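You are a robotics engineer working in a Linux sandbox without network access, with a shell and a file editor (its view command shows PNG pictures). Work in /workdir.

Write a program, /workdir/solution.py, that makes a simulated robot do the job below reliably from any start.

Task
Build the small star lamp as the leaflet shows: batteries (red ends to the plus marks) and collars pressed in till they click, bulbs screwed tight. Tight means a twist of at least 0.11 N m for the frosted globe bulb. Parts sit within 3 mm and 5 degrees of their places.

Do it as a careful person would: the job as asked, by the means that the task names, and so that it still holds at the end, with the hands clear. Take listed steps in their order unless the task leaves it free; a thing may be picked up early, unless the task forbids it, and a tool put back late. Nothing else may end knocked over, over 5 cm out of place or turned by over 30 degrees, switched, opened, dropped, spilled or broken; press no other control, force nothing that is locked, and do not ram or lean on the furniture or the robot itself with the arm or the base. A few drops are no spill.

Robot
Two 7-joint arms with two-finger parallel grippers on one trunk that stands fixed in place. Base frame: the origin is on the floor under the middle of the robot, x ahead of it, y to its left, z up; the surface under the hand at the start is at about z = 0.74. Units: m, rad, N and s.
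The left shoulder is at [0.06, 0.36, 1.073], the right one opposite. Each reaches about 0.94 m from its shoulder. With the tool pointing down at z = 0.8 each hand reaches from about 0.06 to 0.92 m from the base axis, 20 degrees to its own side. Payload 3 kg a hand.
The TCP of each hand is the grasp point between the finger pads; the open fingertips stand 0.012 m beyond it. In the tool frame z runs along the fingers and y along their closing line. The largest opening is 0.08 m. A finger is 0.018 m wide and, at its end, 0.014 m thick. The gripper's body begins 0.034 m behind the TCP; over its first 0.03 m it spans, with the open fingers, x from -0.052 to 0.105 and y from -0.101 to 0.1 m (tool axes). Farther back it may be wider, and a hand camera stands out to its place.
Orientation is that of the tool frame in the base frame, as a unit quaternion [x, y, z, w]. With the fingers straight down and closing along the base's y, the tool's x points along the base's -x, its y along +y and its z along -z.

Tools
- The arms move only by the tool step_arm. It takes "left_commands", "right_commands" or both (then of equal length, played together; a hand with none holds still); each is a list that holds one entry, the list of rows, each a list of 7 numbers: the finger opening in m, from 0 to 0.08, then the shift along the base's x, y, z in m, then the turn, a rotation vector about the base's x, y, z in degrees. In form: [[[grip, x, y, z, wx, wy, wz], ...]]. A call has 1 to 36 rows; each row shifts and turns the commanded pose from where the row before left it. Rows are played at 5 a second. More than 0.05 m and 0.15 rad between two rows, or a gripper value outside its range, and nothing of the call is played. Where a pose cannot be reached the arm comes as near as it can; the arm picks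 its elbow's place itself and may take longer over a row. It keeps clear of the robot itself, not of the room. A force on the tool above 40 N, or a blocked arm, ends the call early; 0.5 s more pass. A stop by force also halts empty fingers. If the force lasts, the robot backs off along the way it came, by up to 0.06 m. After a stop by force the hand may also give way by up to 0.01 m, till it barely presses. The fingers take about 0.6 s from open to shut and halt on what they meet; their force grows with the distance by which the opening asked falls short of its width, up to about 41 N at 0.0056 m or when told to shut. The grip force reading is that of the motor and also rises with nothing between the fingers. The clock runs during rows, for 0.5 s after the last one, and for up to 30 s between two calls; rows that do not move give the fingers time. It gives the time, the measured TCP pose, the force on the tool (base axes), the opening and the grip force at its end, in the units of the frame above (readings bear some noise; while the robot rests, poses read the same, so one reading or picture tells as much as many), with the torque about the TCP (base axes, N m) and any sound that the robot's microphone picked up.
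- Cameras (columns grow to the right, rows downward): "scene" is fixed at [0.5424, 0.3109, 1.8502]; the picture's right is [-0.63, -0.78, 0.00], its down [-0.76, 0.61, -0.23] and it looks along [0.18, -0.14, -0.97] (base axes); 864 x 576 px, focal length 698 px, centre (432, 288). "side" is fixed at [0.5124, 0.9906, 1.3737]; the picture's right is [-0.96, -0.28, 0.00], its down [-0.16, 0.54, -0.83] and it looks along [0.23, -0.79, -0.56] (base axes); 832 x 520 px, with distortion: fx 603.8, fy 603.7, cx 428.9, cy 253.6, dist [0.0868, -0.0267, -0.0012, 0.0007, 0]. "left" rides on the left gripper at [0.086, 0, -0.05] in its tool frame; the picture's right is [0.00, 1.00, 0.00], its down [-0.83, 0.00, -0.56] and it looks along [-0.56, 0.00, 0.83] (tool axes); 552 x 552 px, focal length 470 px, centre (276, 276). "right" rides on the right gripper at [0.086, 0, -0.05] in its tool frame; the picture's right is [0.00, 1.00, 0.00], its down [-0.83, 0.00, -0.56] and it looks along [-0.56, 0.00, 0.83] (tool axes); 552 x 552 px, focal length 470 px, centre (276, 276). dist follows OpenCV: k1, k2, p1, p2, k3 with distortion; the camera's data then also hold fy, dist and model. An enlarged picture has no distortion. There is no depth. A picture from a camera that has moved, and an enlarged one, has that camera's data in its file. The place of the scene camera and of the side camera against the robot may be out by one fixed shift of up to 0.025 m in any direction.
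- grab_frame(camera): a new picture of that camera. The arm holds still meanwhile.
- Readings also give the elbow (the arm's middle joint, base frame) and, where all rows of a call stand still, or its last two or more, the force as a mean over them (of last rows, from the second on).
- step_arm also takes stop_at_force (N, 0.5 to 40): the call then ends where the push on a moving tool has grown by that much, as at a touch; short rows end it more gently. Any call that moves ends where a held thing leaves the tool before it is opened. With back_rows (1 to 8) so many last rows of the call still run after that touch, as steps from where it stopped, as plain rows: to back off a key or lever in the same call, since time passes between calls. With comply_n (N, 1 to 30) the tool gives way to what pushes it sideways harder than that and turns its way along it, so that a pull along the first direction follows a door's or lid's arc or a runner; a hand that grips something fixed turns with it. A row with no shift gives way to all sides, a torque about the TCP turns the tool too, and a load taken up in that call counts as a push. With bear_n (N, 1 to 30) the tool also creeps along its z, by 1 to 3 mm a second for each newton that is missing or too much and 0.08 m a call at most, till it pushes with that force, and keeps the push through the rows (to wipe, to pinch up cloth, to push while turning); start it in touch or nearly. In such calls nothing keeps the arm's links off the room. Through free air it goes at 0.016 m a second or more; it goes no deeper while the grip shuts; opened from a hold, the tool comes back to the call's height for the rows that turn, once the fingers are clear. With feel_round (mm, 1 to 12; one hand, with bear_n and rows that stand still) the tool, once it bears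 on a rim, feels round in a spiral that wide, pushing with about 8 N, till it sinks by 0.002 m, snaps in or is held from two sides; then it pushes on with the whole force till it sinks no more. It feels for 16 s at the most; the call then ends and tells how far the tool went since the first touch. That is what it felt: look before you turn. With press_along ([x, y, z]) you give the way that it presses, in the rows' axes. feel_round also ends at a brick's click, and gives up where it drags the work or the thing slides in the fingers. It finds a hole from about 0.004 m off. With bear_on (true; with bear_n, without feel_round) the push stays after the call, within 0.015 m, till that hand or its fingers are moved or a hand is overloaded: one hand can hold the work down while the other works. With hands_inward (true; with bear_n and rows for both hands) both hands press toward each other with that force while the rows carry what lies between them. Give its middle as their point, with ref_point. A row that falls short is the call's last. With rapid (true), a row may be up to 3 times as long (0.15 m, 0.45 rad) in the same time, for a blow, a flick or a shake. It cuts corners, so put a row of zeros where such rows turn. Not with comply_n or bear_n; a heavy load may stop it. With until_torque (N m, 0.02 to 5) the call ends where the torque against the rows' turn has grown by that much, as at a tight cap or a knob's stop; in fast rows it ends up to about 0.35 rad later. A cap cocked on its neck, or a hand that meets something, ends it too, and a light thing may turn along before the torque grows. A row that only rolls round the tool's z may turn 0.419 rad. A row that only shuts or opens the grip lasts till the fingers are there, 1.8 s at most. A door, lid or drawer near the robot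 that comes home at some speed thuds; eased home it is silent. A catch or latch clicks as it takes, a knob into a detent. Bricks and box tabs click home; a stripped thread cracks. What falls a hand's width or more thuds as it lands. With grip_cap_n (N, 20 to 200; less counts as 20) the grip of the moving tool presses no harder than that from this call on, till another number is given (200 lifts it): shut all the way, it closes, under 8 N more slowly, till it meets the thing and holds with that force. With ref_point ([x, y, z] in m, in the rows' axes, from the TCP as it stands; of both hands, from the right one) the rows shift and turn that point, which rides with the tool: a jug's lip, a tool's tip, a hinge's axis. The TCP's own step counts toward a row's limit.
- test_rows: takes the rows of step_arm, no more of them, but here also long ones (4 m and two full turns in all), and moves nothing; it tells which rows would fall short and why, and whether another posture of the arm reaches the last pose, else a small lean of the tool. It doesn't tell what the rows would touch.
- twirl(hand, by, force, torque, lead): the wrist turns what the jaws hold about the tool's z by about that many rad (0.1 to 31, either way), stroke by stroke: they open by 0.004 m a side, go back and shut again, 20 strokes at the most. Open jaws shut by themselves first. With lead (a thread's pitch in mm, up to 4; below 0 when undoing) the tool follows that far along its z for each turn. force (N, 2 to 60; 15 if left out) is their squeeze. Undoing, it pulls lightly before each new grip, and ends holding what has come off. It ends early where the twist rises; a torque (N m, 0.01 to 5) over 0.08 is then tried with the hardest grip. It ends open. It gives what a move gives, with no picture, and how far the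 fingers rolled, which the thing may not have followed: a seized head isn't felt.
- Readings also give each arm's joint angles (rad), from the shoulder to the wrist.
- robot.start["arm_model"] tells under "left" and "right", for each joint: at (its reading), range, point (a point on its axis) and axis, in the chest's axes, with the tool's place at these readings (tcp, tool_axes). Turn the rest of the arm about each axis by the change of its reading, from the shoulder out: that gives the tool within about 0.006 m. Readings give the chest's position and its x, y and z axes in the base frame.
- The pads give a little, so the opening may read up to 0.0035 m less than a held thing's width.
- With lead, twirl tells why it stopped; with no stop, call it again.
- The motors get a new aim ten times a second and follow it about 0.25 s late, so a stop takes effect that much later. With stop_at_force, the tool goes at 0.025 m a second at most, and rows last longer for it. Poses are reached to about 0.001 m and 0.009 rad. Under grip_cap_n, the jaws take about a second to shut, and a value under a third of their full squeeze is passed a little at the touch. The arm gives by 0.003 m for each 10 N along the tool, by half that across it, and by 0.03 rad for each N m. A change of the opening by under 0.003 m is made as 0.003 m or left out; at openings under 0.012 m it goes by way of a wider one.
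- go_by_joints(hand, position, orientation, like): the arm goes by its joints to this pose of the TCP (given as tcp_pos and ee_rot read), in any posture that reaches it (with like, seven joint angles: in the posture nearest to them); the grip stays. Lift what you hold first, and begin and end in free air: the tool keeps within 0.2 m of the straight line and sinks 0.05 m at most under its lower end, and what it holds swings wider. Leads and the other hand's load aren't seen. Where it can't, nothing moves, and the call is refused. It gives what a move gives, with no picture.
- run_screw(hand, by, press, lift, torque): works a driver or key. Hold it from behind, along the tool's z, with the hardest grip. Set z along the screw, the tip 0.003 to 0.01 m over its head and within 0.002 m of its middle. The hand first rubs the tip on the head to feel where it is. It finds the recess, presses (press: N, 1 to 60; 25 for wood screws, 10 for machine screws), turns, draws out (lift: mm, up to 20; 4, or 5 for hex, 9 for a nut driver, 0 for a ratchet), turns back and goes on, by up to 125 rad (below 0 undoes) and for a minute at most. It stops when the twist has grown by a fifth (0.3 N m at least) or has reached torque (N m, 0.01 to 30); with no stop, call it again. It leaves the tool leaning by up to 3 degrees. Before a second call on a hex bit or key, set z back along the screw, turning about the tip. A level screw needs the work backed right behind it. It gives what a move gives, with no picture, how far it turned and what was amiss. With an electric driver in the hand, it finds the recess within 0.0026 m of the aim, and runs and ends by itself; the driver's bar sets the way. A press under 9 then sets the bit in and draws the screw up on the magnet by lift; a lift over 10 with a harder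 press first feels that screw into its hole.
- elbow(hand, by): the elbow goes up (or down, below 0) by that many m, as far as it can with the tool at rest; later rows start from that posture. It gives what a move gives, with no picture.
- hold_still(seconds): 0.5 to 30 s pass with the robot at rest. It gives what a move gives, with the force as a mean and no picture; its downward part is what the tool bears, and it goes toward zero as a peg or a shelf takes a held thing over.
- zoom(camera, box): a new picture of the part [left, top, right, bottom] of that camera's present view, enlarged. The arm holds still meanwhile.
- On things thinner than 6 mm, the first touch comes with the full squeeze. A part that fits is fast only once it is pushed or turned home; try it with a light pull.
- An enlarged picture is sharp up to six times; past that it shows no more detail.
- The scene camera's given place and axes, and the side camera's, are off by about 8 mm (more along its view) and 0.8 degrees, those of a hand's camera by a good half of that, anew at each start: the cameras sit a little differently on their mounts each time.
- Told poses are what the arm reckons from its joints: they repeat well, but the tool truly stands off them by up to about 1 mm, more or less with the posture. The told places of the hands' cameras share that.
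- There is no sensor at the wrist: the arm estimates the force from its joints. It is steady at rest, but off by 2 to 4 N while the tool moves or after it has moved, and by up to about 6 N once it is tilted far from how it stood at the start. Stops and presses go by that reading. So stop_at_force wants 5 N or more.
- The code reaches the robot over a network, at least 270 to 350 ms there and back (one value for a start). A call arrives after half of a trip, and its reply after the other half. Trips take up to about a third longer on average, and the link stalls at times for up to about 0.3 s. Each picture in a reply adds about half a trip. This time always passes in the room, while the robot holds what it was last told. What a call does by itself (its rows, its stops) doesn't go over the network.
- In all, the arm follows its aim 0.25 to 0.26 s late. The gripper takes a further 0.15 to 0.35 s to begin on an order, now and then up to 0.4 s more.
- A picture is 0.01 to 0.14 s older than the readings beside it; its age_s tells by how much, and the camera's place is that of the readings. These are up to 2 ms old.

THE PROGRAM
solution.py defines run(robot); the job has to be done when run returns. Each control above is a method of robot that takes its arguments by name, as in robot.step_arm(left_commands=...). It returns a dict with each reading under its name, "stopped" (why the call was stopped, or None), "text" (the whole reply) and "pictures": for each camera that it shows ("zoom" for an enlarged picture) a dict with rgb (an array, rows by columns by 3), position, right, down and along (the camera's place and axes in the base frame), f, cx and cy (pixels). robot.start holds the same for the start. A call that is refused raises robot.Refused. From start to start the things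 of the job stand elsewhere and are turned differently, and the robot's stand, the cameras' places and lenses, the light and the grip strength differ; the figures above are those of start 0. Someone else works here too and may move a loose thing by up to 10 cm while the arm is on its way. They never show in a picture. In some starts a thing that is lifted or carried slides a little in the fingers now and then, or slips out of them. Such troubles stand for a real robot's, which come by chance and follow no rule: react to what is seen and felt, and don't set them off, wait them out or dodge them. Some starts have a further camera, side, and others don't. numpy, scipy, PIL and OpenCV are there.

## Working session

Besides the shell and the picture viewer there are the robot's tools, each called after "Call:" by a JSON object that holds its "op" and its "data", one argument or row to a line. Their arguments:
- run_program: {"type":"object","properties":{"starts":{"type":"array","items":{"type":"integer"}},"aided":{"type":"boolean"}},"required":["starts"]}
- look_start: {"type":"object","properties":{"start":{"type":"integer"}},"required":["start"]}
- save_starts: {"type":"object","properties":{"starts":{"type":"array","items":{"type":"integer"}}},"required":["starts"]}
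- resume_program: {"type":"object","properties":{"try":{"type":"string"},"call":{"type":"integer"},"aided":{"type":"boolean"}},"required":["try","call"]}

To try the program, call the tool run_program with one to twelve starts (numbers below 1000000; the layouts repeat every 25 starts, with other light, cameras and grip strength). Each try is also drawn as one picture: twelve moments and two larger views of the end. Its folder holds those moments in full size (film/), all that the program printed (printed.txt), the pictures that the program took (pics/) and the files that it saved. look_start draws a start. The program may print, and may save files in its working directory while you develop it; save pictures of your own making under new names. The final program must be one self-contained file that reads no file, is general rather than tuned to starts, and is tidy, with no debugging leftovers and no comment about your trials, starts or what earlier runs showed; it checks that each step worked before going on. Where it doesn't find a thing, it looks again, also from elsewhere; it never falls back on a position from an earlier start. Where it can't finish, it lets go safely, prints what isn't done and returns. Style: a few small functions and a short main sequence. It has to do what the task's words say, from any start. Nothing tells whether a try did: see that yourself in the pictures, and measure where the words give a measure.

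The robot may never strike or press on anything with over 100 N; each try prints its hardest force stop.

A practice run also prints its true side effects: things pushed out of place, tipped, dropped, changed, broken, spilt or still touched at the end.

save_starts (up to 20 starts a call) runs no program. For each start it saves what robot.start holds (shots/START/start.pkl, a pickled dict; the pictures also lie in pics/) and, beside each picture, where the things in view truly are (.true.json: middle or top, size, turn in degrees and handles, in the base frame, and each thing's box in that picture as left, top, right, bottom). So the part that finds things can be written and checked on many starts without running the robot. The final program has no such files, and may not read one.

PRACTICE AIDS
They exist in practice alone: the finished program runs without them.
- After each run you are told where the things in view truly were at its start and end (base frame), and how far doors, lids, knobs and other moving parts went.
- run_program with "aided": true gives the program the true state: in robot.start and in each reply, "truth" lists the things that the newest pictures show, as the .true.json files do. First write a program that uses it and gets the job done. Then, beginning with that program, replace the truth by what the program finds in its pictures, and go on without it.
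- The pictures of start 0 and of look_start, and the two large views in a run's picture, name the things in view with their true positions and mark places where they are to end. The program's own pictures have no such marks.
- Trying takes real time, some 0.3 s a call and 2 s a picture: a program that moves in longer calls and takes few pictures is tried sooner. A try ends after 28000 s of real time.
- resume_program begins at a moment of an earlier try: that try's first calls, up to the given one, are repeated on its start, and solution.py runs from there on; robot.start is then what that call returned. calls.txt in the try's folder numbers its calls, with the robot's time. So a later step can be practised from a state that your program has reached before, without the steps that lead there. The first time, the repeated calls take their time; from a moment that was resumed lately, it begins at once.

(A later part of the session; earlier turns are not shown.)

```bash
cd /workdir; cat src/c_job.py
```

```text
# ---------------------------------------------------------------- keeping track of the work

LOOKOUTS = [np.array([x, y, TABLE]) for x in (0.66, 0.82) for y in (-0.25, 0.0, 0.25, 0.5)]


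class Job:
    def __init__(self, robot):
        self.left, self.right = Hand(robot, "left"), Hand(robot, "right")
        self.lamp, self.faced = None, False
        self.spare, self.last_seen, self.bulbs, self.doubts = {}, {}, {}, []
        for hand in (self.right, self.left):
            view = View(robot.start["pictures"][hand.side], hand.mount, hand.gains)
            for kind in (LAMP, FACE, COLLAR, BULB, BATTERY):
                self.sight(view, kind)

    def take_turn(self, hand):
        """Clears the other hand out of this one's way."""
        (self.right if hand is self.left else self.left).park()
        return hand

    def sight(self, view, kind):
        """The poses of the loose things of a kind that the view shows."""
        found = []
        for guess in spot(view, kind, TABLE + kind.rests[0], 0.25 if kind in (LAMP, FACE) else 0.45)[:7]:
            pose, merit = measure(self.past_bulbs(view, guess) if kind is LAMP else view, kind, guess)
            likely = merit > (0.52 if kind is COLLAR else 0.62) and abs(pose[2, 3] - guess[2, 3]) < 0.02
            if likely and all(apart(pose[:3, 3], other[:3, 3]) > 0.02 for other in found):
                found.append(pose)
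        if self.lamp is not None and kind is not LAMP:
            found = [pose for pose in found if apart(pose[:3, 3], self.lamp[:3, 3]) > 0.085]
        if found:
            self.last_seen[kind.name] = np.mean([pose[:3, 3] for pose in found], 0)
        return found

    def search(self, hand, kind):
        """Looks over the table, first where the kind was last seen, till it finds one or more."""
        first = self.last_seen.get(kind.name, np.array([0.74, hand.shoulder[1], TABLE]))
        for point in [first] + sorted(LOOKOUTS, key=lambda point: apart(point, first)):
            if apart(point, hand.shoulder) < 0.95:
                found = self.sight(hand.look_at(point, 0.36), kind)
                if found:
                    return found
        raise Setback(f"no {kind.name} is to be seen")

    def numbered(self, lamp):
        """The lamp's pose with its five like points numbered as before."""
        change = 0 if self.lamp is None else yaw_of(lamp) - yaw_of(self.lamp)
        return frame([*lamp[:2, 3], TABLE], (yaw_of(lamp) + wrapped(change, 72 * DEG) - change) * UP)

    def past_bulbs(self, view, lamp):
        """The view less what the bulbs of a lamp at that pose cover."""
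        centres = [SOCKETS[index] + height * UP for index in self.bulbs for height in (0.06, 0.076)]
        return view.without(apply(self.numbered(lamp), np.reshape(centres, (-1, 3))), GLOBE + 3 * MM)

    def update_lamp(self, pose):
        self.lamp = self.numbered(pose)
        self.last_seen[LAMP.name] = self.lamp[:3, 3]

    def track_lamp(self, view, doubt=5 * MM):
        """Measures the lamp anew; tells whether it is about where it was."""
        pose, merit = refine(self.past_bulbs(view, self.lamp), lamp_shape, self.lamp, (10, 10, 0.3, 0, 0, 5), doubt)
        found = merit > 0.5 and abs(pose[2, 3] - TABLE) < 5 * MM
        if found:
            self.update_lamp(pose)
        return found

    def find_lamp(self, hand):
        self.update_lamp(self.search(hand, LAMP)[0])

    def watch(self, hand):
        """Sets the hand aside where its camera overlooks the lamp."""
        return self.track_lamp(hand.look_at(self.lamp[:3, 3] + 0.03 * UP, 0.42, 0, 26))

    def socket(self, index, height=0.0):
        return apply(self.lamp, SOCKETS[index] + height * UP)

    def by_distance(self, hand):
        """The sockets' numbers, the one nearest to that arm first."""
        return sorted(range(5), key=lambda index: apart(self.socket(index), hand.shoulder))


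def calibrate(job, hand):
    """Finds how the hand's camera sits on its mount, from views of the lamp from three sides."""
    job.take_turn(hand)
    views, sightings = [], []
    for heading, distance in ((60, 0.33), (-40, 0.26), (-140, 0.2)) if hand is job.left else ((180, 0.26), (90, 0.2), (0, 0.33)):
        known = job.last_seen.get(LAMP.name)
        view = hand.look_at(known + 0.03 * UP, distance, heading * DEG) if known is not None else None
        found = job.sight(view, LAMP) if view else []
        if not found:
            job.find_lamp(hand)
            raise Setback("the pan was not where it had been seen")
        job.update_lamp(found[0])
        views.append(view)
        sightings.append(np.linalg.inv(view.camera) @ refine(view, lamp_shape, job.lamp, (20, 20, 20, 3, 3, 5))[0])

    def unpack(x):
        return frame(x[:3], x[3:6]), job.lamp @ frame((*x[6:8], 0), x[8] * UP)

    def errors(x):
        mount, lamp = unpack(x)
        return np.concatenate([weighed(np.linalg.inv(lamp) @ view.told @ mount @ seen, 0.3 * MM, 0.12 * DEG)
                               for view, seen in zip(views, sightings)] + [weighed(mount, 4 * MM, 0.4 * DEG)])

    fit = least_squares(errors, np.zeros(9), x_scale=0.01)
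    if abs(fit.fun).max() > 5:
        raise Setback("the views of the pan disagree")
    hand.mount, lamp = unpack(fit.x)
    job.update_lamp(lamp)
    return views


def find_plus_side(job, hand, views):
    """Numbers the lamp's points so that its plus marks lie where PLUS_MARKS has them."""
    turns = [job.lamp @ frame(turn=angle * UP) for angle in FIFTHS]
    votes = [sum(view.sample(view.red > 0.4, view.project(apply(lamp, PLUS_MARKS), view.told @ hand.mount)).sum()
                 for view in views) for lamp in turns]
    if max(votes) < 1.5:
        raise Setback("the plus marks are not to be seen")
    job.lamp = turns[np.argmax(votes)]


# ---------------------------------------------------------------- taking a part and setting it on the lamp

# The grip's height over the part's origin; the jaws when coming, holding and letting go; and the part's height
# over its seat when lined up, when lowered, and at the most when it has found its way in.
Hold = namedtuple("Hold", "above opening width release hover lowered caught")
HOLDS = {BATTERY: Hold(*np.array([9.5, 30, 13, 16.5, 16, 5, 8.5]) * MM),
         FACE: Hold(*np.array([19.5, 45, 23.3, 40, 22, -3, 3.5]) * MM),
         COLLAR: Hold(*np.array([10.5, 43, 29.3, 40, 19, 0.5, 4.5]) * MM),
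         BULB: Hold(*np.array([0, 46, 32.8, 46, 12, -3, 3.5]) * MM)}
Load = namedtuple("Load", "kind held source")


def next_spare(job, hand, kind, order):
    if not job.spare.get(kind):
        job.spare[kind] = job.search(hand, kind)
    job.spare[kind].sort(key=lambda pose: order(pose[:3, 3]))
    return job.spare[kind].pop(0)


def look_closely(job, hand, kind, part, grip_on):
    """Goes to just short of the grip on the part, till two looks agree on where it lies."""
    hand.grip = HOLDS[kind].opening
    for _ in range(4):
        hand.travel(backed(grip_on(part), 0.07))
        view, expected = hand.look(), part[:3, 3]
        part = min(job.sight(view, kind), key=lambda pose: apart(pose[:3, 3], expected), default=None)
        if part is not None and apart(part[:3, 3], expected) < 4 * MM:
            return view, part
        job.spare[kind] = []
        if part is None:
            break
    raise Setback(f"the {kind.name} is no longer where it was")


def close_on(hand, name, width, grip):
    hand.reach(backed(grip, 0.02))
    if hand.feel(grip, force=18):
        raise Setback(f"the fingers met something beside the {name}")
    hand.jaws(0.0)
    if abs(hand.opening - width) > 2.5 * MM:
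        raise Setback(f"the fingers missed the {name}")


def grasp(hand, kind, part, grip):
    """Closes the fingers on the part, which centres it between them."""
    close_on(hand, kind.name, HOLDS[kind].width, grip)
    hand.look()
    hand.load = Load(kind, np.linalg.inv(hand.pose) @ part, hand.pose)
    hand.load.held[1, 3] = 0


def let_go(hand):
    hand.jaws(HOLDS[hand.load.kind].release)
    hand.load = None


def check_hold(hand, view):
    """Follows the held part if the view shows that it has slid in the fingers."""
    kind, held, _ = hand.load
    expected = shifted(hand.pose @ held, MM * UP)
    pose, merit = refine(view.whole(), kind.shape, expected, (0, 2, 5, 0, 0, 2 * (kind is FACE)), 5 * MM)
    if merit > (0.55 if kind is BULB else 0.42) and abs(pose - expected)[2, 3] > 2.2 * MM:
        hand.load = hand.load._replace(held=np.linalg.inv(hand.pose) @ shifted(pose, -MM * UP))


def over_seat(job, hand, seat, height):
    """The hand's pose that holds its load that far above the seat."""
    return shifted(job.lamp @ seat @ np.linalg.inv(hand.load.held), height * UP)


def line_up(job, hand, seat):
    """Brings the held part to just above its seat on the lamp, measuring both on the way."""
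    kind = hand.load.kind
    for _ in range(3):
        hand.travel(backed(over_seat(job, hand, seat, HOLDS[kind].hover), 0.04), TABLE + (0.145 if kind is BULB else 0.095))
        view = hand.look()
        check_hold(hand, view)
        view = job.right.look() if kind is FACE else view
        view.hide(kind, hand.pose @ hand.load.held)
        if job.track_lamp(view):
            hand.reach(over_seat(job, hand, seat, HOLDS[kind].hover))
            return check_hold(hand, hand.look())
        job.find_lamp(job.take_turn(job.right) if kind is FACE else hand)
        if kind is FACE:
            job.watch(job.right)
    raise Setback("the lamp can't be made out")


def set_down(job, hand, seat):
    """Lowers the held part into its seat, feeling for it if the part lands on an edge."""
    line_up(job, hand, seat)
    hover, lowered, caught = [over_seat(job, hand, seat, height) for height in HOLDS[hand.load.kind][-3:]]
    hand.feel(hover, lowered)
    if hand.pose[2, 3] > caught[2, 3]:
        hand.feel_round()
    if hand.pose[2, 3] > caught[2, 3]:
        raise Setback(f"the {hand.load.kind.name} won't go into its place")


def seen_seated(job, hand, kind, seat):
    """Tells whether a picture shows the part in its seat."""
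    view = hand.look_at(job.lamp[:3, 3] + 0.03 * UP, 0.22, 0)
    job.track_lamp(view)
    pose, merit = refine(view, kind.shape, job.lamp @ seat, (3, 3, 10, 5, 5, 2))
    return merit > 0.5 and abs(weighed(np.linalg.inv(job.lamp @ seat) @ pose, 3.5 * MM, 3 * DEG)).max() < 1


def press_home(hand, clicks, forces):
    """Presses down with rising force till a click more than that count is heard."""
    for force in forces:
        if hand.clicks == clicks:
            hand.press(force)
    return hand.clicks > clicks


def fingertips_on(hand, point):
    """The hand's pose, turned as it is, with the lower edge of its fingertips on the point."""
    edge = np.array([7.5 * MM * np.clip(-hand.aim[2, 0] / 0.1, -1, 1), 0, 12 * MM])
    return shifted(hand.aim, point - apply(hand.aim, edge))


def clear_hand(hand):
    """Puts what the hand still holds back where it came from, and lifts the hand off the work."""
    load, hand.load = hand.load, None
    if load and hand.opening > 8 * MM:
        hand.move(*hand.route(shifted(load.source, 0.03 * UP), TABLE + 0.145))
        hand.feel(load.source)
    if hand.grip == 0:
        hand.jaws(hand.opening + 8 * MM)
    if hand.pose[2, 3] < TABLE + 0.115:
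        hand.rise(0.05)


def pitch_for(hand, stops, pitches):
    """The first pitch with which the hand reaches all of these (position, heading) stops."""
    for pitch in np.array(pitches) * DEG:
        if all(hand.can_reach(hand.aimed(position, heading, pitch)) for position, heading in stops):
            return pitch
    return pitches[-1] * DEG


def grip_along(hand, kind, part, goal):
    """A grip with the camera behind the part's x axis, pitched so that the hand also reaches the goal."""
    stops = [(pose[:3, 3] + HOLDS[kind].above * UP, yaw_of(pose) - hand.bearing(pose[:3, 3])) for pose in (part, goal)]
    return hand.aimed(*stops[0], pitch_for(hand, stops, range(0, -11 if kind is BATTERY else -31, -2)))


def slide_lamp(job, goal):
    """Slides the lamp over the table, by the face's knob or, till the face is on, by the nearest socket."""
    hand = job.take_turn(job.left)
    hand.grip = HOLDS[FACE].opening
    if not job.track_lamp(hand.look_at(job.lamp[:3, 3] + 0.03 * UP, 0.22, 0)):
        job.find_lamp(hand)
    if job.faced:
        handle, width = job.lamp[:3, 3] + (FACE_SEAT + HOLDS[FACE].above) * UP, HOLDS[FACE].width
    else:
        handle, width = job.socket(job.by_distance(hand)[0], SOCKET_TOP + 5 * MM), 20.6 * MM
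    grip = hand.aimed(handle, 0, pitch_for(hand, [(handle, 0)], range(0, -31, -2)))
    hand.travel(backed(grip, 0.04))
    close_on(hand, "lamp", width, grip)
    held = np.linalg.inv(hand.aim) @ job.lamp
    hand.move(job.numbered(goal) @ np.linalg.inv(held), pace=0.015)
    job.lamp = hand.pose @ held
    job.update_lamp(job.lamp)
    hand.jaws(HOLDS[FACE].release)
    hand.rise(0.05)
    if not job.track_lamp(hand.look_at(job.lamp[:3, 3] + 0.03 * UP, 0.22, 0)):
        job.find_lamp(hand)


# ---------------------------------------------------------------- the leaflet's steps

BEFORE_LEFT_ARM, BETWEEN_ARMS = (0.755, 0.14, TABLE), (0.66, 0.145, TABLE)


def find_pan(job):
    find_plus_side(job, job.left, calibrate(job, job.left))


def fit_battery(job, index):
    hand = job.take_turn(job.left)
    seat = frame(SLOTS[index], -90 * DEG * UP)
    if not all(hand.can_reach(hand.aimed(slot + HOLDS[BATTERY].above * UP, 0)) for slot in apply(job.lamp, SLOTS)):
        slide_lamp(job, frame(BEFORE_LEFT_ARM, yaw_of(job.lamp) * UP))
    part = next_spare(job, hand, BATTERY, lambda point: -point[0])
    part = look_closely(job, hand, BATTERY, part, lambda part: grip_along(hand, BATTERY, part, job.lamp @ seat))[1]
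    grasp(hand, BATTERY, part, grip_along(hand, BATTERY, part, job.lamp @ seat))
    clicks = hand.clicks
    set_down(job, hand, seat)
    if press_home(hand, clicks, (22,)):
        hand.press(12, 4 * MM)
    let_go(hand)
    if hand.clicks == clicks:
        hand.reach(fingertips_on(hand, (job.lamp @ seat)[:3, 3] + 18 * MM * UP))
        hand.jaws(0.0)
    clicked = press_home(hand, clicks, (30, 40))
    hand.rise(0.05)
    if not clicked:
        if not seen_seated(job, hand, BATTERY, seat):
            raise Setback("the battery does not lie in its holder")
        job.doubts.append("a battery was not heard to click")


def stand_by(job):
    job.watch(job.take_turn(job.right))


def lay_face(job):
    hand = job.left
    stand_by(job)

    def squared(pose):
        """Of the five like poses, the one that suits the wrist."""
        off = yaw_of(pose) - hand.bearing(pose[:3, 3]) + 20 * DEG
        return pose @ frame(turn=(wrapped(off, 72 * DEG) - off) * UP)

    seat = shifted(np.linalg.inv(job.lamp) @ squared(job.lamp), FACE_SEAT * UP)
    part = squared(next_spare(job, hand, FACE, lambda point: 0))
    hand.grip = HOLDS[FACE].opening
    found = job.sight(hand.look_at(part[:3, 3], 0.25, yaw_of(part) - hand.bearing(part[:3, 3])), FACE)
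    if not found:
        raise Setback("the face is no longer where it was")
    part = squared(frame([*found[0][:2, 3], TABLE], yaw_of(found[0]) * UP))
    grip = grip_along(hand, FACE, part, job.lamp @ seat)
    hand.travel(backed(grip, 0.05))
    grasp(hand, FACE, part, grip)
    set_down(job, hand, seat)
    let_go(hand)
    hand.rise(0.05)
    job.faced = True
    if not seen_seated(job, hand, FACE, seat):
        job.doubts.append("the face was not seen to lie flat in the pan")


def draw_near(job):
    """Brings the lamp to where both hands reach all of its sockets."""
    if apart(job.lamp[:3, 3], BETWEEN_ARMS) > 0.015:
        slide_lamp(job, frame(BETWEEN_ARMS, 5 * DEG * UP))


def roomy_heading(hand, view, centre, opening):
    """The heading at which the open fingers stand on bare table on both sides of the centre."""
    bare = (abs(view.yellow - 0.5) < 0.09) & (view.red < 0.35)
    pads = np.array([[x, side * (opening / 2 + y), 0] for x in np.linspace(-14, 14, 5) * MM
                     for y in np.linspace(2, 19, 5) * MM for side in (-1, 1)])

    def crowding(heading):
        spots = apply(frame([*centre[:2], TABLE], (hand.bearing(centre) + heading) * UP), pads)
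        pixels = [view.project(spots + height * UP) for height in (0, 12 * MM)]
        return np.minimum(*[view.sample(~bare & view.clear, at) for at in pixels]).mean() + 0.02 * abs(heading - hand.heading)

    return min(np.arange(90, 201, 10) * DEG, key=crowding)


def take_round(job, hand, kind, goal, pitches):
    """Picks up the collar or bulb that is farthest left; returns the goal, turned to suit the hand."""
    hold = HOLDS[kind]
    part = next_spare(job, hand, kind, lambda point: -point[1] if kind is COLLAR else apart(point, hand.shoulder))
    place = apply(job.lamp, goal)

    def grip_on(part, heading=hand.heading):
        stops = [(part[:3, 3] + hold.above * UP, heading), (place + hold.above * UP, hand.heading)]
        return hand.aimed(*stops[0], pitch_for(hand, stops, pitches))

    view, part = look_closely(job, hand, kind, part, grip_on)
    heading = roomy_heading(hand, view, part[:3, 3], hold.opening) if kind is COLLAR else hand.heading
    grasp(hand, kind, frame(part[:3, 3], (hand.bearing(part[:3, 3]) + heading) * UP), grip_on(part, heading))
    return frame(goal, (hand.bearing(place) + hand.heading - yaw_of(job.lamp)) * UP)


def fit_collar(job, index):
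    if not job.right.can_reach(job.right.aimed(job.socket(index, SOCKET_TOP), job.right.heading, 24 * DEG)):
        draw_near(job)
    hand = job.take_turn(job.right)
    seat = take_round(job, hand, COLLAR, SOCKETS[index] + 37 * MM * UP, range(16, 33)) @ frame((0.5 * MM, 0, 0))
    clicks = hand.clicks
    set_down(job, hand, seat)
    top = np.r_[(hand.aim @ hand.load.held)[:2, 3], TABLE + 52 * MM]
    let_go(hand)
    if hand.clicks == clicks:
        hand.reach(fingertips_on(hand, top))
        hand.jaws(0.024)
    if not press_home(hand, clicks, (30, 40, 40)):
        job.doubts.append("a collar was not heard to click")
    hand.rise(0.04)


LOOSE_BULB, TIGHT_BULB, THREAD = 77 * MM, 68.54 * MM, 2.82 * MM
WOUND_UP, STROKE = 105 * DEG, 295 * DEG


def bulb_height(job, view, index):
    """How high the middle of the bulb in that socket stands over the table; None where there is none."""
    for height in (LOOSE_BULB, TIGHT_BULB):
        pose, merit = refine(view, globe_shape, frame(job.socket(index, height)), (3, 3, 5, 0, 0, 0), 5 * MM)
        if merit > 0.55 and apart(pose[:3, 3], job.socket(index)) < 4 * MM:
            return pose[2, 3] - TABLE
    return None


def look_again(job, hand, index):
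    view = hand.look_at(job.socket(index, LOOSE_BULB), 0.2)
    job.track_lamp(view)
    return bulb_height(job, view, index)


def settle_bulb(job, hand, seat):
    """Rights a bulb that has tipped in the fingers, as told by how far its socket pushes the hand aside."""
    for _ in range(3):
        off = (np.linalg.inv(job.lamp @ seat) @ hand.pose @ hand.load.held)[:3, 3]
        if np.hypot(*off[:2]) < 1.1 * MM and off[2] < 0.6 * MM:
            return
        hand.load = hand.load._replace(held=hand.load.held @ frame(turn=np.cross(UP, off) / (30 * MM)))
        hand.feel(over_seat(job, hand, seat, off[2] + MM), over_seat(job, hand, seat, -5 * MM), force=15)


def stand_bulb(job, index):
    hand = job.take_turn(job.right)
    seat = take_round(job, hand, BULB, SOCKETS[index] + LOOSE_BULB * UP, range(10, 46))
    set_down(job, hand, seat)
    settle_bulb(job, hand, seat)
    let_go(hand)
    hand.reach(backed(hand.aim, 0.065))
    if bulb_height(job, hand.look(), index) is None and look_again(job, hand, index) is None:
        raise Setback("the bulb does not stand in its socket")
    job.bulbs[index] = "loose"


def twist(hand, angle, step, **options):
    """Turns the hand clockwise about its axis, following the thread; tells whether it was stopped."""
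    count = int(np.ceil(angle / step))
    return hand.play([np.array([0, 0, -THREAD / (2 * np.pi), 0, 0, -1]) * angle / count] * count, **options)


def make_room(hand, angle):
    """Takes a fresh grip on the bulb unless the wrist can still turn by that angle."""
    turned = hand.bearing(hand.aim[:3, 3]) + WOUND_UP - hand.parts_of(hand.aim)[3]
    if turned + angle > STROKE + 5 * DEG:
        hand.jaws(HOLDS[BULB].opening)
        hand.play([np.r_[np.zeros(5), turned / 13]] * 13)
    if hand.grip:
        hand.jaws(0.0)


def watched_lamp(job):
    """The lamp's pose as the watching right hand sees it, and how well it is made out."""
    view = job.past_bulbs(job.right.look(), job.lamp)
    return refine(view, lamp_shape, job.lamp, (15, 15, 0.3, 0, 0, 8), 14 * MM)


def lamp_dragged(job, before):
    """Tells whether the lamp has turned clockwise since that sighting, and keeps track of it."""
    pose, merit = watched_lamp(job)
    change = pose @ np.linalg.inv(before[0])
    if merit < 0.6 * before[1]:
        return True
    if yaw_of(change) < -DEG:
        job.update_lamp(change @ job.lamp)
    return yaw_of(change) < -DEG


def spin_down(job, hand, angle):
    """Spins the bulb down the free part of its thread, stroke by stroke."""
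    before = watched_lamp(job)
    while angle > 10 * DEG:
        stroke = min(angle, STROKE)
        make_room(hand, stroke)
        heading = hand.parts_of(hand.aim)[3]
        if twist(hand, stroke, 23 * DEG, until_torque=0.3) and lamp_dragged(job, before):
            return
        angle -= max(heading - hand.parts_of(hand.aim)[3], 10 * DEG)


def snug_up(job, hand):
    """Twists on in small steps till the twist passes 0.5 N m or drags the lamp round, which takes over 0.3."""
    make_room(hand, 60 * DEG)
    before = watched_lamp(job)
    for _ in range(30):
        make_room(hand, 8 * DEG)
        twist(hand, 8 * DEG, 4 * DEG)
        if lamp_dragged(job, before) or hand.torque > 0.5:
            return


def look_at_bulb(job, hand, index):
    """Measures the lamp from over the socket, and how high the bulb stands in it."""
    for _ in range(3):
        hand.travel(hand.aimed(job.socket(index, LOOSE_BULB + 0.06), WOUND_UP))
        view = hand.look()
        if job.track_lamp(view):
            return bulb_height(job, view, index)
        job.find_lamp(hand)
    raise Setback("the lamp can't be made out")


def tighten_bulb(job, index):
    hand = job.left
    hand.grip = HOLDS[BULB].opening
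    height = look_at_bulb(job, hand, index)
    if height is None:
        raise Setback("the socket holds no bulb")
    yaw = yaw_of(job.lamp)
    hand.reach(hand.aimed(job.socket(index, min(height, LOOSE_BULB)), WOUND_UP))
    free = LOOSE_BULB - TIGHT_BULB if job.bulbs[index] == "loose" else height - TIGHT_BULB - 1.5 * MM
    job.bulbs[index] = "turned"
    spin_down(job, hand, free / THREAD * 2 * np.pi - 10 * DEG)
    snug_up(job, hand)
    strained = hand.torque > 0.5
    hand.jaws(HOLDS[BULB].opening)
    height = look_at_bulb(job, hand, index)
    if not (strained or wrapped(yaw - yaw_of(job.lamp)) > 0.7 * DEG) or height is None or height > TIGHT_BULB + 2 * MM:
        raise Setback("the bulb is not tight yet")


# ---------------------------------------------------------------- the job

def attempt(job, step, *arguments):
    """Does a step, clearing the hands and beginning it anew after each setback."""
    for _ in range(6):
        try:
            return step(job, *arguments)
        except Setback as setback:
            print(f"{step.__name__}: {setback}")
            job.spare.clear()
            for hand in (job.left, job.right):
                clear_hand(hand)
    raise Setback(f"{step.__name__} kept failing")


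def batteries(job):
    attempt(job, find_pan)
    for index in range(2):
        attempt(job, fit_battery, index)


def face(job):
    attempt(job, calibrate, job.right)
    attempt(job, lay_face)


def collars(job):
    for index in job.by_distance(job.right):
        attempt(job, fit_collar, index)


def bulbs(job):
    attempt(job, draw_near)
    for index in job.by_distance(job.right)[::-1]:
        attempt(job, stand_bulb, index)
    attempt(job, stand_by)
    for index in range(5):
        attempt(job, tighten_bulb, index)


def run(robot):
    job = Job(robot)
    stages = [batteries, face, collars, bulbs]
    try:
        while stages:
            stages[0](job)
            stages.pop(0)
    except Setback as setback:
        print(f"Not done: {', '.join(stage.__name__ for stage in stages)} ({setback}).")
    for doubt in job.doubts:
        print(f"Not certain: {doubt}.")
    job.left.park()
    job.right.park()
```

```bash
cd /workdir; cat src/z_hook.py; echo ------; cat dev/e2.py; echo ------; cat dev/lv.py
```

```text
# ================= development hooks (not in the final program) =================
import sys, pickle as _pk, time as _time, traceback as _tb
_S = dict(t=0.0, n=0, truth=None, calls=0, w0=_time.time())
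def _f(T): return f"{(T[:3,3]*1000).round(1).tolist()} {np.degrees(turn_of(T)).round(1).tolist()}".replace(', ',' ')
def _log(*a):
    with open('log.txt', 'a') as f: print(f"[{_S['t']:6.1f} c{_S['calls']}]", *a, file=f)
def _why(t): return '' if not t else 'STOP' if 'as much as was asked' in t else t.split('): ',1)[-1][:110]
class _Robot:
    def __init__(s, r): s._r = r; s.start = r.start; s.Refused = r.Refused
    def __getattr__(s, name):
        def call(**k):
            if name == 'step_arm' and _S.get('armed'):
                key = [a for a in k if 'commands' in a][0]; rows = k[key][0]
                if len(rows) > 5:
                    at = int(len(rows) * _S['rng'].uniform(*_S.get('span', (0.2, 0.9)))); _log('  DROP at row', at, 'of', len(rows))
                    rows = [r if i < at else [_S['armed']] + r[1:] for i, r in enumerate(rows[:at + 3])] + [[_S['armed']] + [0.0] * 6] * 4 + [[0.0] * 7] * 6
                    k[key] = [rows[-36:]]; _S['armed'] = None; s._r.step_arm(**k); k[key] = [[[0.0] * 7]]; _S['calls'] += 1
            r = getattr(s._r, name)(**k); _S['t'] = r.get('time_s', _S['t']); _S['calls'] += 1; _S['last'] = r
            if r.get('truth'): _S['truth'] = r['truth']
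            sd = 'left' if 'left_commands' in k else 'right'
            short = [l for l in r['text'].split('\n') if 'short' in l or 'reach' in l]
            if name == 'step_arm' and (r['stopped'] or r.get('heard') or short or k.get('stop_at_force', 18) != 18 or 'feel_round' in k):
                _log('    ', sd[0], [b for a, b in k.items() if 'commands' not in a], r[sd+'_tcp_pos'], 'f', r[sd+'_ft_force'], 'tq', r[sd+'_torque'][2], 'op', r[sd+'_opening'], _why(r['stopped']), r.get('heard') or '', [x[:120] for x in short] or '')
            return r
        return call
def _near(point, word):
    T = [t for t in (_S['truth'] or []) if word in t['name']]
    if not T: return ''
    t = min(T, key=lambda t: np.linalg.norm(np.array(t['centre']) - point)); return f"truth {t['centre']} yaw {t['yaw']} tilt {t.get('tilt')}"
_W = dict(pan='pan', face='face', collar='collar', bulb='globe', battery='blue b')
_look = Hand.look
def _look2(s):
    v = _look(s); _S['n'] += 1; v.n = _S['n']; p = dict(_S['last']['pictures'][s.side])
    p.update(mount=s.mount, gains=s.gains, pose=s.pose, opening=s.opening, truth=_S['last'].get('truth'), lamp=getattr(_S.get('job'), 'lamp', None), call=_S['calls'], bias=s.bias, load=s.load and (s.load.kind.name, s.load.held))
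    p['rgb'] = cv2.imencode('.png', p['rgb'])[1]; _pk.dump(p, open(f"v{v.n:03d}.pkl", 'wb')); return v
Hand.look = _look2
_refine = refine
def refine(*a, **k):
    _S['fit'] = _refine(*a, **k); return _S['fit']
def _wrap(name, after, owner=None):
    f = getattr(owner, name) if owner else globals()[name]
    def g(*a, **k):
        r = f(*a, **k); after(r, *a, **k); return r
    g.__name__ = name
    setattr(owner, name, g) if owner else globals().__setitem__(name, g)
_wrap('sight', lambda r, job, v, kind: (r or hasattr(v,'n')) and _log(f"  v{getattr(v,'n',0)} sight", kind.name, [(p[:3,3]*1000).round(1).tolist() for p in r]), Job)
_wrap('track_lamp', lambda r, job, v, *a: _log(f"  v{v.n} lamp", _f(_S['fit'][0]), 'q %.2f' % _S['fit'][1]), Job)
_ls = least_squares
def least_squares(*a, **k):
    r = _ls(*a, **k)
    if len(r.x) == 9: _log('  calib res', r.fun.round(1).reshape(-1, 6).tolist())
    return r
_wrap('calibrate', lambda r, job, h: _log('  mount', h.side, _f(h.mount), 'lamp', _f(job.lamp), _near(job.lamp[:3,3], 'pan')))
_wrap('look_closely', lambda r, job, h, kind, *g: _log(f"  v{r[0].n} close", _f(r[1]), 'q %.2f' % _S['fit'][1], _near(r[1][:3,3], _W[kind.name])))
def _rel(h):
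    kind, held, _ = h.load; T = [t for t in (_S['truth'] or []) if _W[kind.name] in t['name']]
    if not T: return ''
    p = h.pose @ held; t = min(T, key=lambda t: np.linalg.norm(np.array(t['centre']) - p[:3,3]))
    return f"true-est {(apply(np.linalg.inv(p), t['centre'])*1000).round(1).tolist()} yaw {wrapped(t['yaw']*DEG - yaw_of(p))/DEG:.0f} tilt {t.get('tilt')}"
_wrap('grasp', lambda r, h, kind, part, g: _log(f"  v{_S['n']} grasp held", _f(h.load.held), 'bias', (h.bias*1000).round(1), 'op', h.opening, _rel(h)))
def _arm(r, h, kind, *a):
    if _S.get('drops', {}).get(kind.name, 0) > 0 and sys._getframe(2).f_code.co_name != 'carry_off':
        _S.setdefault('rng', np.random.default_rng(int(abs(h.pose[:3, 3].sum()) * 1e7)))
        _S['drops'][kind.name] -= 1; _S['armed'] = HOLDS[kind].width + 0.012
_wrap('grasp', _arm)
_wrap('settle_bulb', lambda r, job, h, seat: _log('  settled off', _f(np.linalg.inv(job.lamp @ seat) @ h.pose @ h.load.held)))
_ch = check_hold
def check_hold(h, v):
    old = h.load.held; _ch(h, v)
    _log(f"  v{v.n} hold change", _f(np.linalg.inv(h.pose @ old) @ _S['fit'][0]), 'op', h.opening, 'q %.2f' % _S['fit'][1], 'TAKEN' * (old is not h.load.held), _rel(h))
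_wrap('set_down', lambda r, job, h, seat: _log('  set down off', _f(np.linalg.inv(job.lamp @ seat) @ h.pose @ h.load.held)))
_wrap('bulb_height', lambda r, job, v, i: _log(f"  v{v.n} bulb {i} height", r and round(r*1000, 2), 'off', ((_S['fit'][0][:3,3]-job.socket(i))*1000).round(1), 'q %.2f' % _S['fit'][1], _near(job.socket(i, 0.06), 'globe')))
_wrap('seen_seated', lambda r, job, h, kind, seat: _log('  seated', r, _f(np.linalg.inv(job.lamp @ seat) @ _S['fit'][0]), 'q %.2f' % _S['fit'][1]))
_wrap('twist', lambda r, h, angle, *a, **k: _log('    twist %.0f tq %.2f' % (angle/DEG, h.torque)))
_wrap('lamp_dragged', lambda r, job, b: _log('    dragged', r, '%.1f' % (wrapped(yaw_of(_S['fit'][0]) - yaw_of(b[0]))/DEG), 'q %.2f' % _S['fit'][1]))
_sb = Setback.__init__
def _sb2(s, *a):
    _sb(s, *a); _S['fails'] = _S.get('fails', 0) + 1; _log('!!!! setback', *a)
    if _S['fails'] > _S.get('maxfail', 99): raise RuntimeError('dev: too many setbacks')
Setback.__init__ = _sb2
_attempt = attempt
def attempt(job, step, *a):
    _S['job'] = job; _log('==', step.__name__, [x for x in a if isinstance(x, (int, np.integer))], 'wall %.0f' % (_time.time()-_S['w0']))
    _S['k'] = _S.get('k', 0) + 1
    if _S.get('resume') and _S['k'] <= _S['resume']['k']: return
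    if _S.get('stop') in (step.__name__, _S['k']): raise Setback('dev stop')
    r = _attempt(job, step, *a)
    plain = lambda o: {a: {k.name: v for k, v in b.items()} if a == 'spare' else b for a, b in vars(o).items() if a not in ('robot', 'left', 'right')}
    _pk.dump(dict(k=_S['k'], calls=_S['calls'], n=_S['n'], job=plain(job), left=plain(job.left), right=plain(job.right)), open(f"state{_S['calls']:04d}.pkl", 'wb'))
    return r
_init = Job.__init__
def _init2(s, robot):
    st = _S.get('resume')
    if not st: return _init(s, robot)
    _S['calls'], _S['n'] = st['calls'], st['n']; s.doubts = []; s.bulbs = {}; s.faced = st['k'] >= 5; vars(s).update(st['job']); s.spare = {k: s.spare[k.name] for k in HOLDS if k.name in s.spare}
    for side in ('left', 'right'):
        h = Hand.__new__(Hand); h.load = None; h.bias = np.zeros(3); vars(h).update(st[side]); h.aim = st[side].get('aim', h.pose); h.robot = robot; setattr(s, side, h)
Job.__init__ = _init2
_run = run
def run(robot):
    try: _run(_Robot(robot))
    except Exception: print(_tb.format_exc())
    _log('end wall %.0f' % (_time.time()-_S['w0']))
------
_S['span'] = (0.3, 0.85)
def _views(job, hand, point):
    job.take_turn(hand)
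    vs = [hand.look_at(point, 0.28, -hand.sign * h * DEG) for h in (-90, 0, 90, 179.9)]
    _log('  VIEWS', [v.n for v in vs], [(t['name'], t['centre'], t['yaw'], t.get('tilt')) for t in _S['truth'] if t['name'] in ('blue battery', 'brass collar', 'copper star face')])
def _run(robot):
    job = Job(robot); _S['job'] = job
    find_pan(job)
    for k in range(2):
        _S['drops'] = dict(battery=1)
        try: fit_battery(job, k)
        except Setback as e:
            job.spare.clear(); clear_hand(job.left)
        _views(job, job.left, job.lamp[:3, 3] + 0.02 * UP)
    _S['drops'] = {}
------
import sys, pickle, glob, os
sys.path.insert(0,'/workdir/src'); sys.path.insert(0,'/workdir/dev')
import numpy as np, cv2
_src=''.join(open(f'/workdir/src/{n}.py').read() for n in ('a_vision','b_hand','c_job'))
exec(compile(_src,'sol','exec'))
def rundir(r): 
    return r if '/' in str(r) else sorted(glob.glob(f'/workdir/runs/{int(r):03d}_*'))[0]
def load(r,n,mount=None):
    d=rundir(r); f=glob.glob(f'{d}/**/v{n:03d}.pkl',recursive=True)[0]
    p=pickle.load(open(f,'rb')); p['rgb']=cv2.imdecode(p['rgb'],1)
    v=View(p,p['mount'] if mount is None else mount,p['gains']); v.p=p; v.n=n
    v.hide_below(apply(p['pose'],[0.011,0,0.014]))
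    return v
def F(T): return f"{(T[:3,3]*1000).round(1).tolist()} {np.degrees(turn_of(T)).round(2).tolist()}".replace(', ',' ')
def pic(v,items=(),box=None,size=552,label=None):
    im=v.p['rgb'][...,::-1].copy()
    x0,y0,x1,y1=box or (0,0,552,552); s=size/(x1-x0)
    im=cv2.resize(im[y0:y1,x0:x1],None,fx=s,fy=s,interpolation=cv2.INTER_CUBIC)
    for k,(shape,pose) in enumerate(items):
        rows=shape(apply(np.linalg.inv(pose),v.camera[:3,3]))
        for u in v.project(apply(pose,rows[:,:3])):
            cv2.circle(im,(int((u[0]+.5-x0)*s*8),int((u[1]+.5-y0)*s*8)),8,[(0,255,0),(255,0,255),(0,255,255)][k%3],-1,cv2.LINE_AA,3)
    cv2.putText(im,label or f'v{v.n}',(4,16),0,0.55,(255,255,255),2)
    cv2.putText(im,label or f'v{v.n}',(4,16),0,0.55,(0,0,0),1)
    return im
def sheet(ims,name,cols=4):
    h=max(i.shape[0] for i in ims); w=max(i.shape[1] for i in ims)
    rows=(len(ims)+cols-1)//cols; S=np.zeros((rows*h,cols*w,3),np.uint8)
    for k,i in enumerate(ims): S[k//cols*h:k//cols*h+i.shape[0],k%cols*w:k%cols*w+i.shape[1]]=i
    cv2.imwrite(f'/workdir/view/{name}.png',S)
if __name__=='__main__':
    r=sys.argv[1]; size=int(sys.argv[2]); cols=int(sys.argv[3])
    sheet([pic(load(r,int(n)),size=size) for n in sys.argv[4:]],'v',cols)
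```

```bash
cd /workdir; for s in 0 5; do echo == $s; cut -c1-260 runs/032_start$s/log.txt | head -70; done
```

```text
== 0
[   0.0 c0]   v0 sight collar [[626.1, -130.5, 747.0], [705.5, -44.5, 747.0], [708.3, -204.7, 747.0], [756.4, -267.4, 747.0], [724.3, -97.8, 747.0]]
[   0.0 c0]   v0 sight bulb [[807.2, -171.8, 783.8], [806.4, -105.1, 783.8], [868.9, -70.8, 783.8], [870.5, -204.5, 783.8], [869.6, -137.8, 783.8]]
[   0.0 c0]   v0 sight battery [[637.0, -40.1, 753.0], [596.0, -38.9, 753.0]]
[   0.0 c0]   v0 sight pan [[760.3, 147.9, 745.1]]
[   0.0 c0]   v0 sight face [[753.0, 483.1, 741.6]]
[   6.1 c3]   v1 sight pan [[759.5, 146.5, 745.7]]
[  10.4 c5]   v2 sight pan [[760.4, 150.2, 746.4]]
[  14.7 c7]   v3 sight pan [[763.6, 149.0, 746.7]]
[  14.7 c7]   calib res [[-0.1, 0.2, -1.2, -0.9, 0.3, -0.2], [-0.1, -0.3, 0.3, -0.8, 0.3, 0.2], [0.2, 0.0, 1.1, -0.8, -0.0, -0.0], [0.0, -0.6, 1.7, -0.6, -0.1, 0.3]]
[  14.7 c7]   mount left [0.0 -2.6 6.6] [-0.2 -0.0 0.1] lamp [761.6 148.1 740.0] [0.0 0.0 66.1] truth [0.774, 0.147, 0.762] yaw -96.0 tilt 0
[  18.3 c9]   v4 sight battery [[598.3, -39.8, 753.0], [639.8, -40.9, 753.0]]
[  21.4 c11]   v5 sight battery [[639.4, -40.6, 753.0], [597.4, -39.6, 753.0]]
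[  21.4 c11]   v5 close [639.4 -40.6 753.0] [-0.0 -0.0 -91.5] q 0.71 truth [0.639, -0.041, 0.753] yaw -91.0 tilt 5
[  27.1 c15]   v6 grasp held [-0.4 0.0 10.4] [-0.3 180.0 -0.1] bias [0.4 0.5 1.2] op 0.013 true-est [0.4, 0.2, 0.0] yaw 1 tilt 5
[  27.1 c15]   DROP at row 5 of 9
[  33.4 c17] !!!! setback the battery slipped out of the fingers
[  53.1 c27]   VIEWS [7, 8, 9, 10] [('copper star face', [0.763, 0.485, 0.753], -68.0, 0), ('blue battery', [0.598, -0.039, 0.753], -92.0, 9), ('blue battery', [0.724, 0.057, 0.747], 87.0, 159), ('brass collar', [0.708, -0.045, 0.747], -114.0, 0), ('brass coll
[  57.5 c29]   v11 sight battery [[598.3, -39.4, 753.0], [722.5, 57.2, 753.0]]
[  63.9 c31]   v12 sight battery [[723.9, 56.6, 747.1]]
[  63.9 c31]   v12 close [723.9 56.6 747.1] [0.0 0.0 87.1] q 0.97 truth [0.724, 0.057, 0.747] yaw 87.0 tilt 159
[  67.4 c33]      l [] [0.7256, 0.0554, 0.7862] f [-2.9, 0.8, 6.8] tq -0.05 op 0.0297 the force on the tool passed its limit at 44 N (the readings are from after the stop); the commanded pose is n  
[  67.4 c33] !!!! setback the left hand was stopped on its way
[  82.3 c42]   VIEWS [13, 14, 15, 16] [('copper star face', [0.763, 0.485, 0.753], -68.0, 0), ('blue battery', [0.598, -0.039, 0.753], -92.0, 9), ('blue battery', [0.724, 0.057, 0.747], 87.0, 159), ('brass collar', [0.708, -0.045, 0.747], -114.0, 0), ('brass c
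[  82.3 c42] end wall 190
== 5
[   0.0 c0]   v0 sight collar [[734.8, -243.3, 747.0], [746.7, -170.7, 747.0], [708.9, -117.8, 747.0], [636.5, -111.1, 747.0]]
[   0.0 c0]   v0 sight bulb [[902.2, -121.1, 783.8], [849.6, -175.4, 783.8], [828.3, -108.6, 783.8], [923.5, -188.0, 783.8]]
[   0.0 c0]   v0 sight pan [[735.0, 159.1, 737.2]]
[   0.0 c0]   v0 sight face [[748.1, 475.0, 734.0]]
[   6.0 c3]   v1 sight pan [[735.9, 161.2, 735.9]]
[  10.9 c5]   v2 sight pan [[733.1, 160.7, 736.4]]
[  15.0 c7]   v3 sight pan [[733.4, 163.4, 736.2]]
[  15.0 c7]   calib res [[-0.2, -0.0, -1.6, -0.3, 0.1, 0.0], [0.2, -0.2, 0.9, -0.7, 0.1, -0.0], [0.0, 0.2, 0.6, -0.6, 0.4, -0.0], [0.2, 0.8, -0.9, 0.7, 0.4, 0.5]]
[  15.0 c7]   mount left [0.7 3.0 -3.5] [0.3 0.2 0.2] lamp [734.1 162.0 740.0] [0.0 0.0 0.2] truth [0.747, 0.162, 0.762] yaw -90.0 tilt 0
[  19.3 c9]   v4 sight battery []
[  21.8 c11]   v5 sight battery []
[  24.2 c13]   v6 sight battery []
[  27.4 c15]   v7 sight battery []
[  30.1 c17]   v8 sight battery []
[  34.3 c19]   v9 sight battery [[616.8, -32.3, 753.0], [658.4, -34.9, 753.0]]
[  37.2 c21]   v10 sight battery [[658.6, -34.2, 753.0], [616.7, -31.7, 753.0]]
[  37.2 c21]   v10 close [658.6 -34.2 753.0] [-0.0 -0.0 -93.5] q 0.77 truth [0.658, -0.035, 0.753] yaw -93.0 tilt 5
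[  42.8 c25]   v11 grasp held [0.0 0.0 9.9] [0.2 179.8 0.4] bias [-0.1  0.2  0.9] op 0.0129 true-est [0.8, -0.2, 0.0] yaw -0 tilt 5
[  42.8 c25]   DROP at row 7 of 9
[  49.3 c27] !!!! setback the battery slipped out of the fingers
[  68.6 c37]   VIEWS [12, 13, 14, 15] [('copper star face', [0.757, 0.477, 0.753], -88.0, 0), ('blue battery', [0.557, -0.064, 0.753], -125.0, 146), ('blue battery', [0.64, 0.089, 0.761], -93.0, 155), ('brass collar', [0.743, -0.028, 0.747], -75.0, 0), ('brass
[  72.9 c39]   v16 sight battery [[641.4, 87.7, 753.0], [557.0, -64.4, 753.0]]
[  75.8 c41]   v17 sight battery []
[  75.8 c41] !!!! setback the battery is no longer where it was
[  94.2 c50]   VIEWS [18, 19, 20, 21] [('copper star face', [0.757, 0.477, 0.753], -88.0, 0), ('blue battery', [0.557, -0.064, 0.753], -125.0, 146), ('blue battery', [0.64, 0.089, 0.761], -93.0, 155), ('brass collar', [0.743, -0.028, 0.747], -75.0, 0), ('brass
[  94.2 c50] end wall 223
```

```bash
cd /workdir/dev; python3 lv.py /workdir/runs/032_start5 400 4 11 12 13 14 15 16 17 18; cat ../runs/032_start5/printed.txt | tail -20
```

```text
(no output)
```

View /workdir/view/v.png

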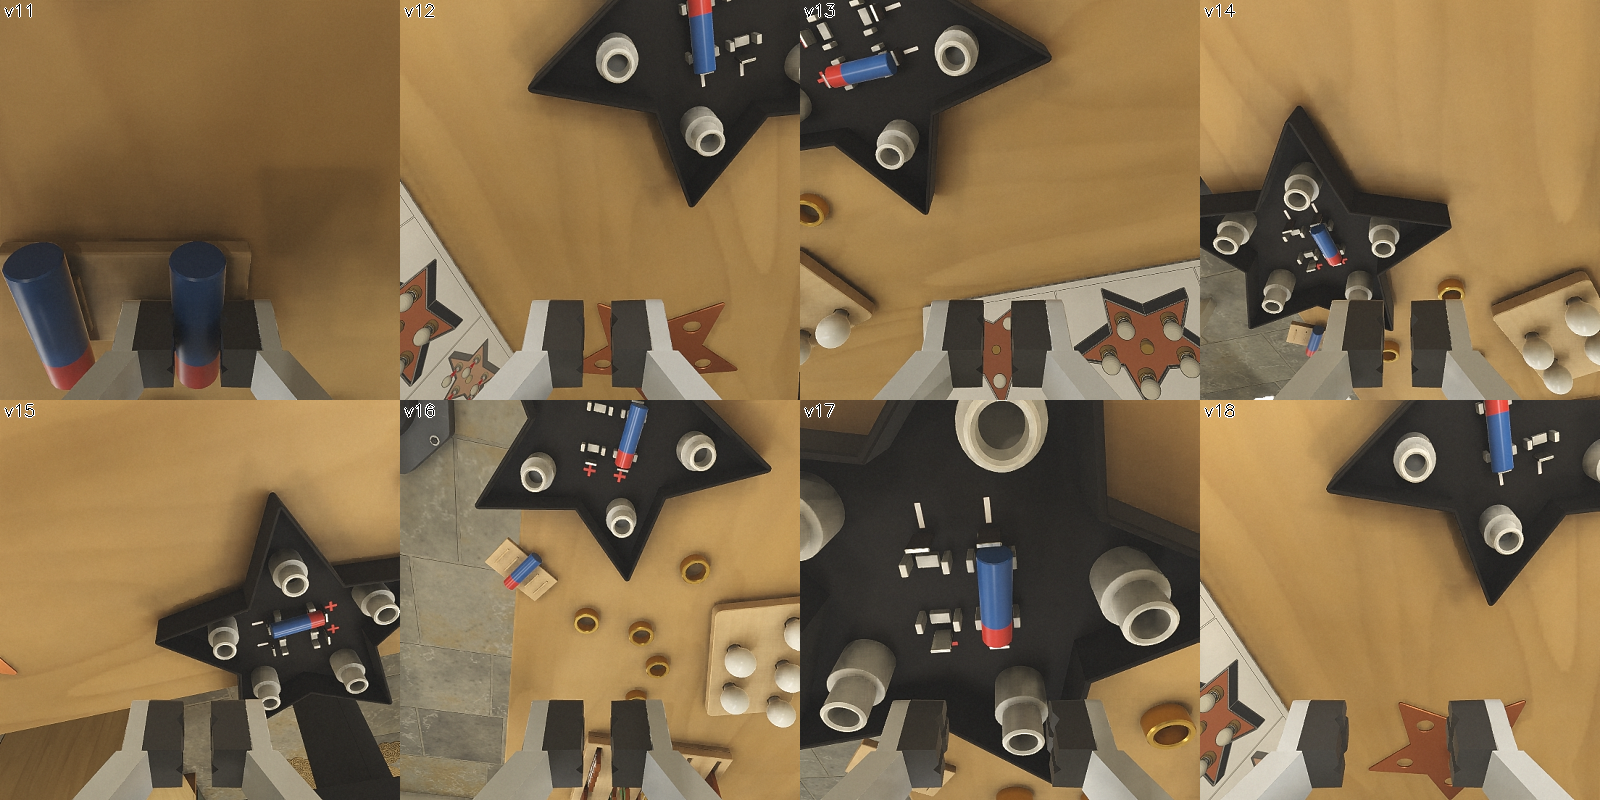

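```bash
cd /workdir/runs/032_start5; ls; cut -c1-300 calls.txt | sed -n 22,40p; ls film
```

```text
calls.txt
film
film.png
log.txt
pics
printed.txt
solution.py
v001.pkl
v002.pkl
v003.pkl
v004.pkl
v005.pkl
v006.pkl
v007.pkl
v008.pkl
v009.pkl
v010.pkl
v011.pkl
v012.pkl
v013.pkl
v014.pkl
v015.pkl
v016.pkl
v017.pkl
v018.pkl
v019.pkl
v020.pkl
v021.pkl
22 39.4 s step_arm
23 41.4 s step_arm
24 42.8 s step_arm
25 43.1 s grab_frame
26 48.3 s step_arm
27 49.3 s step_arm
28 51.1 s step_arm
29 52.5 s step_arm
30 57.5 s step_arm
31 57.8 s grab_frame
32 61.2 s step_arm
33 61.5 s grab_frame
34 64.9 s step_arm
35 65.2 s grab_frame
36 68.6 s step_arm
37 68.9 s grab_frame
38 72.9 s step_arm
39 73.2 s grab_frame
40 75.8 s step_arm
00_0s.png
01_6s.png
02_19s.png
03_24s.png
04_30s.png
05_43s.png
06_48s.png
07_65s.png
08_73s.png
09_78s.png
10_91s.png
11_95s.png
```

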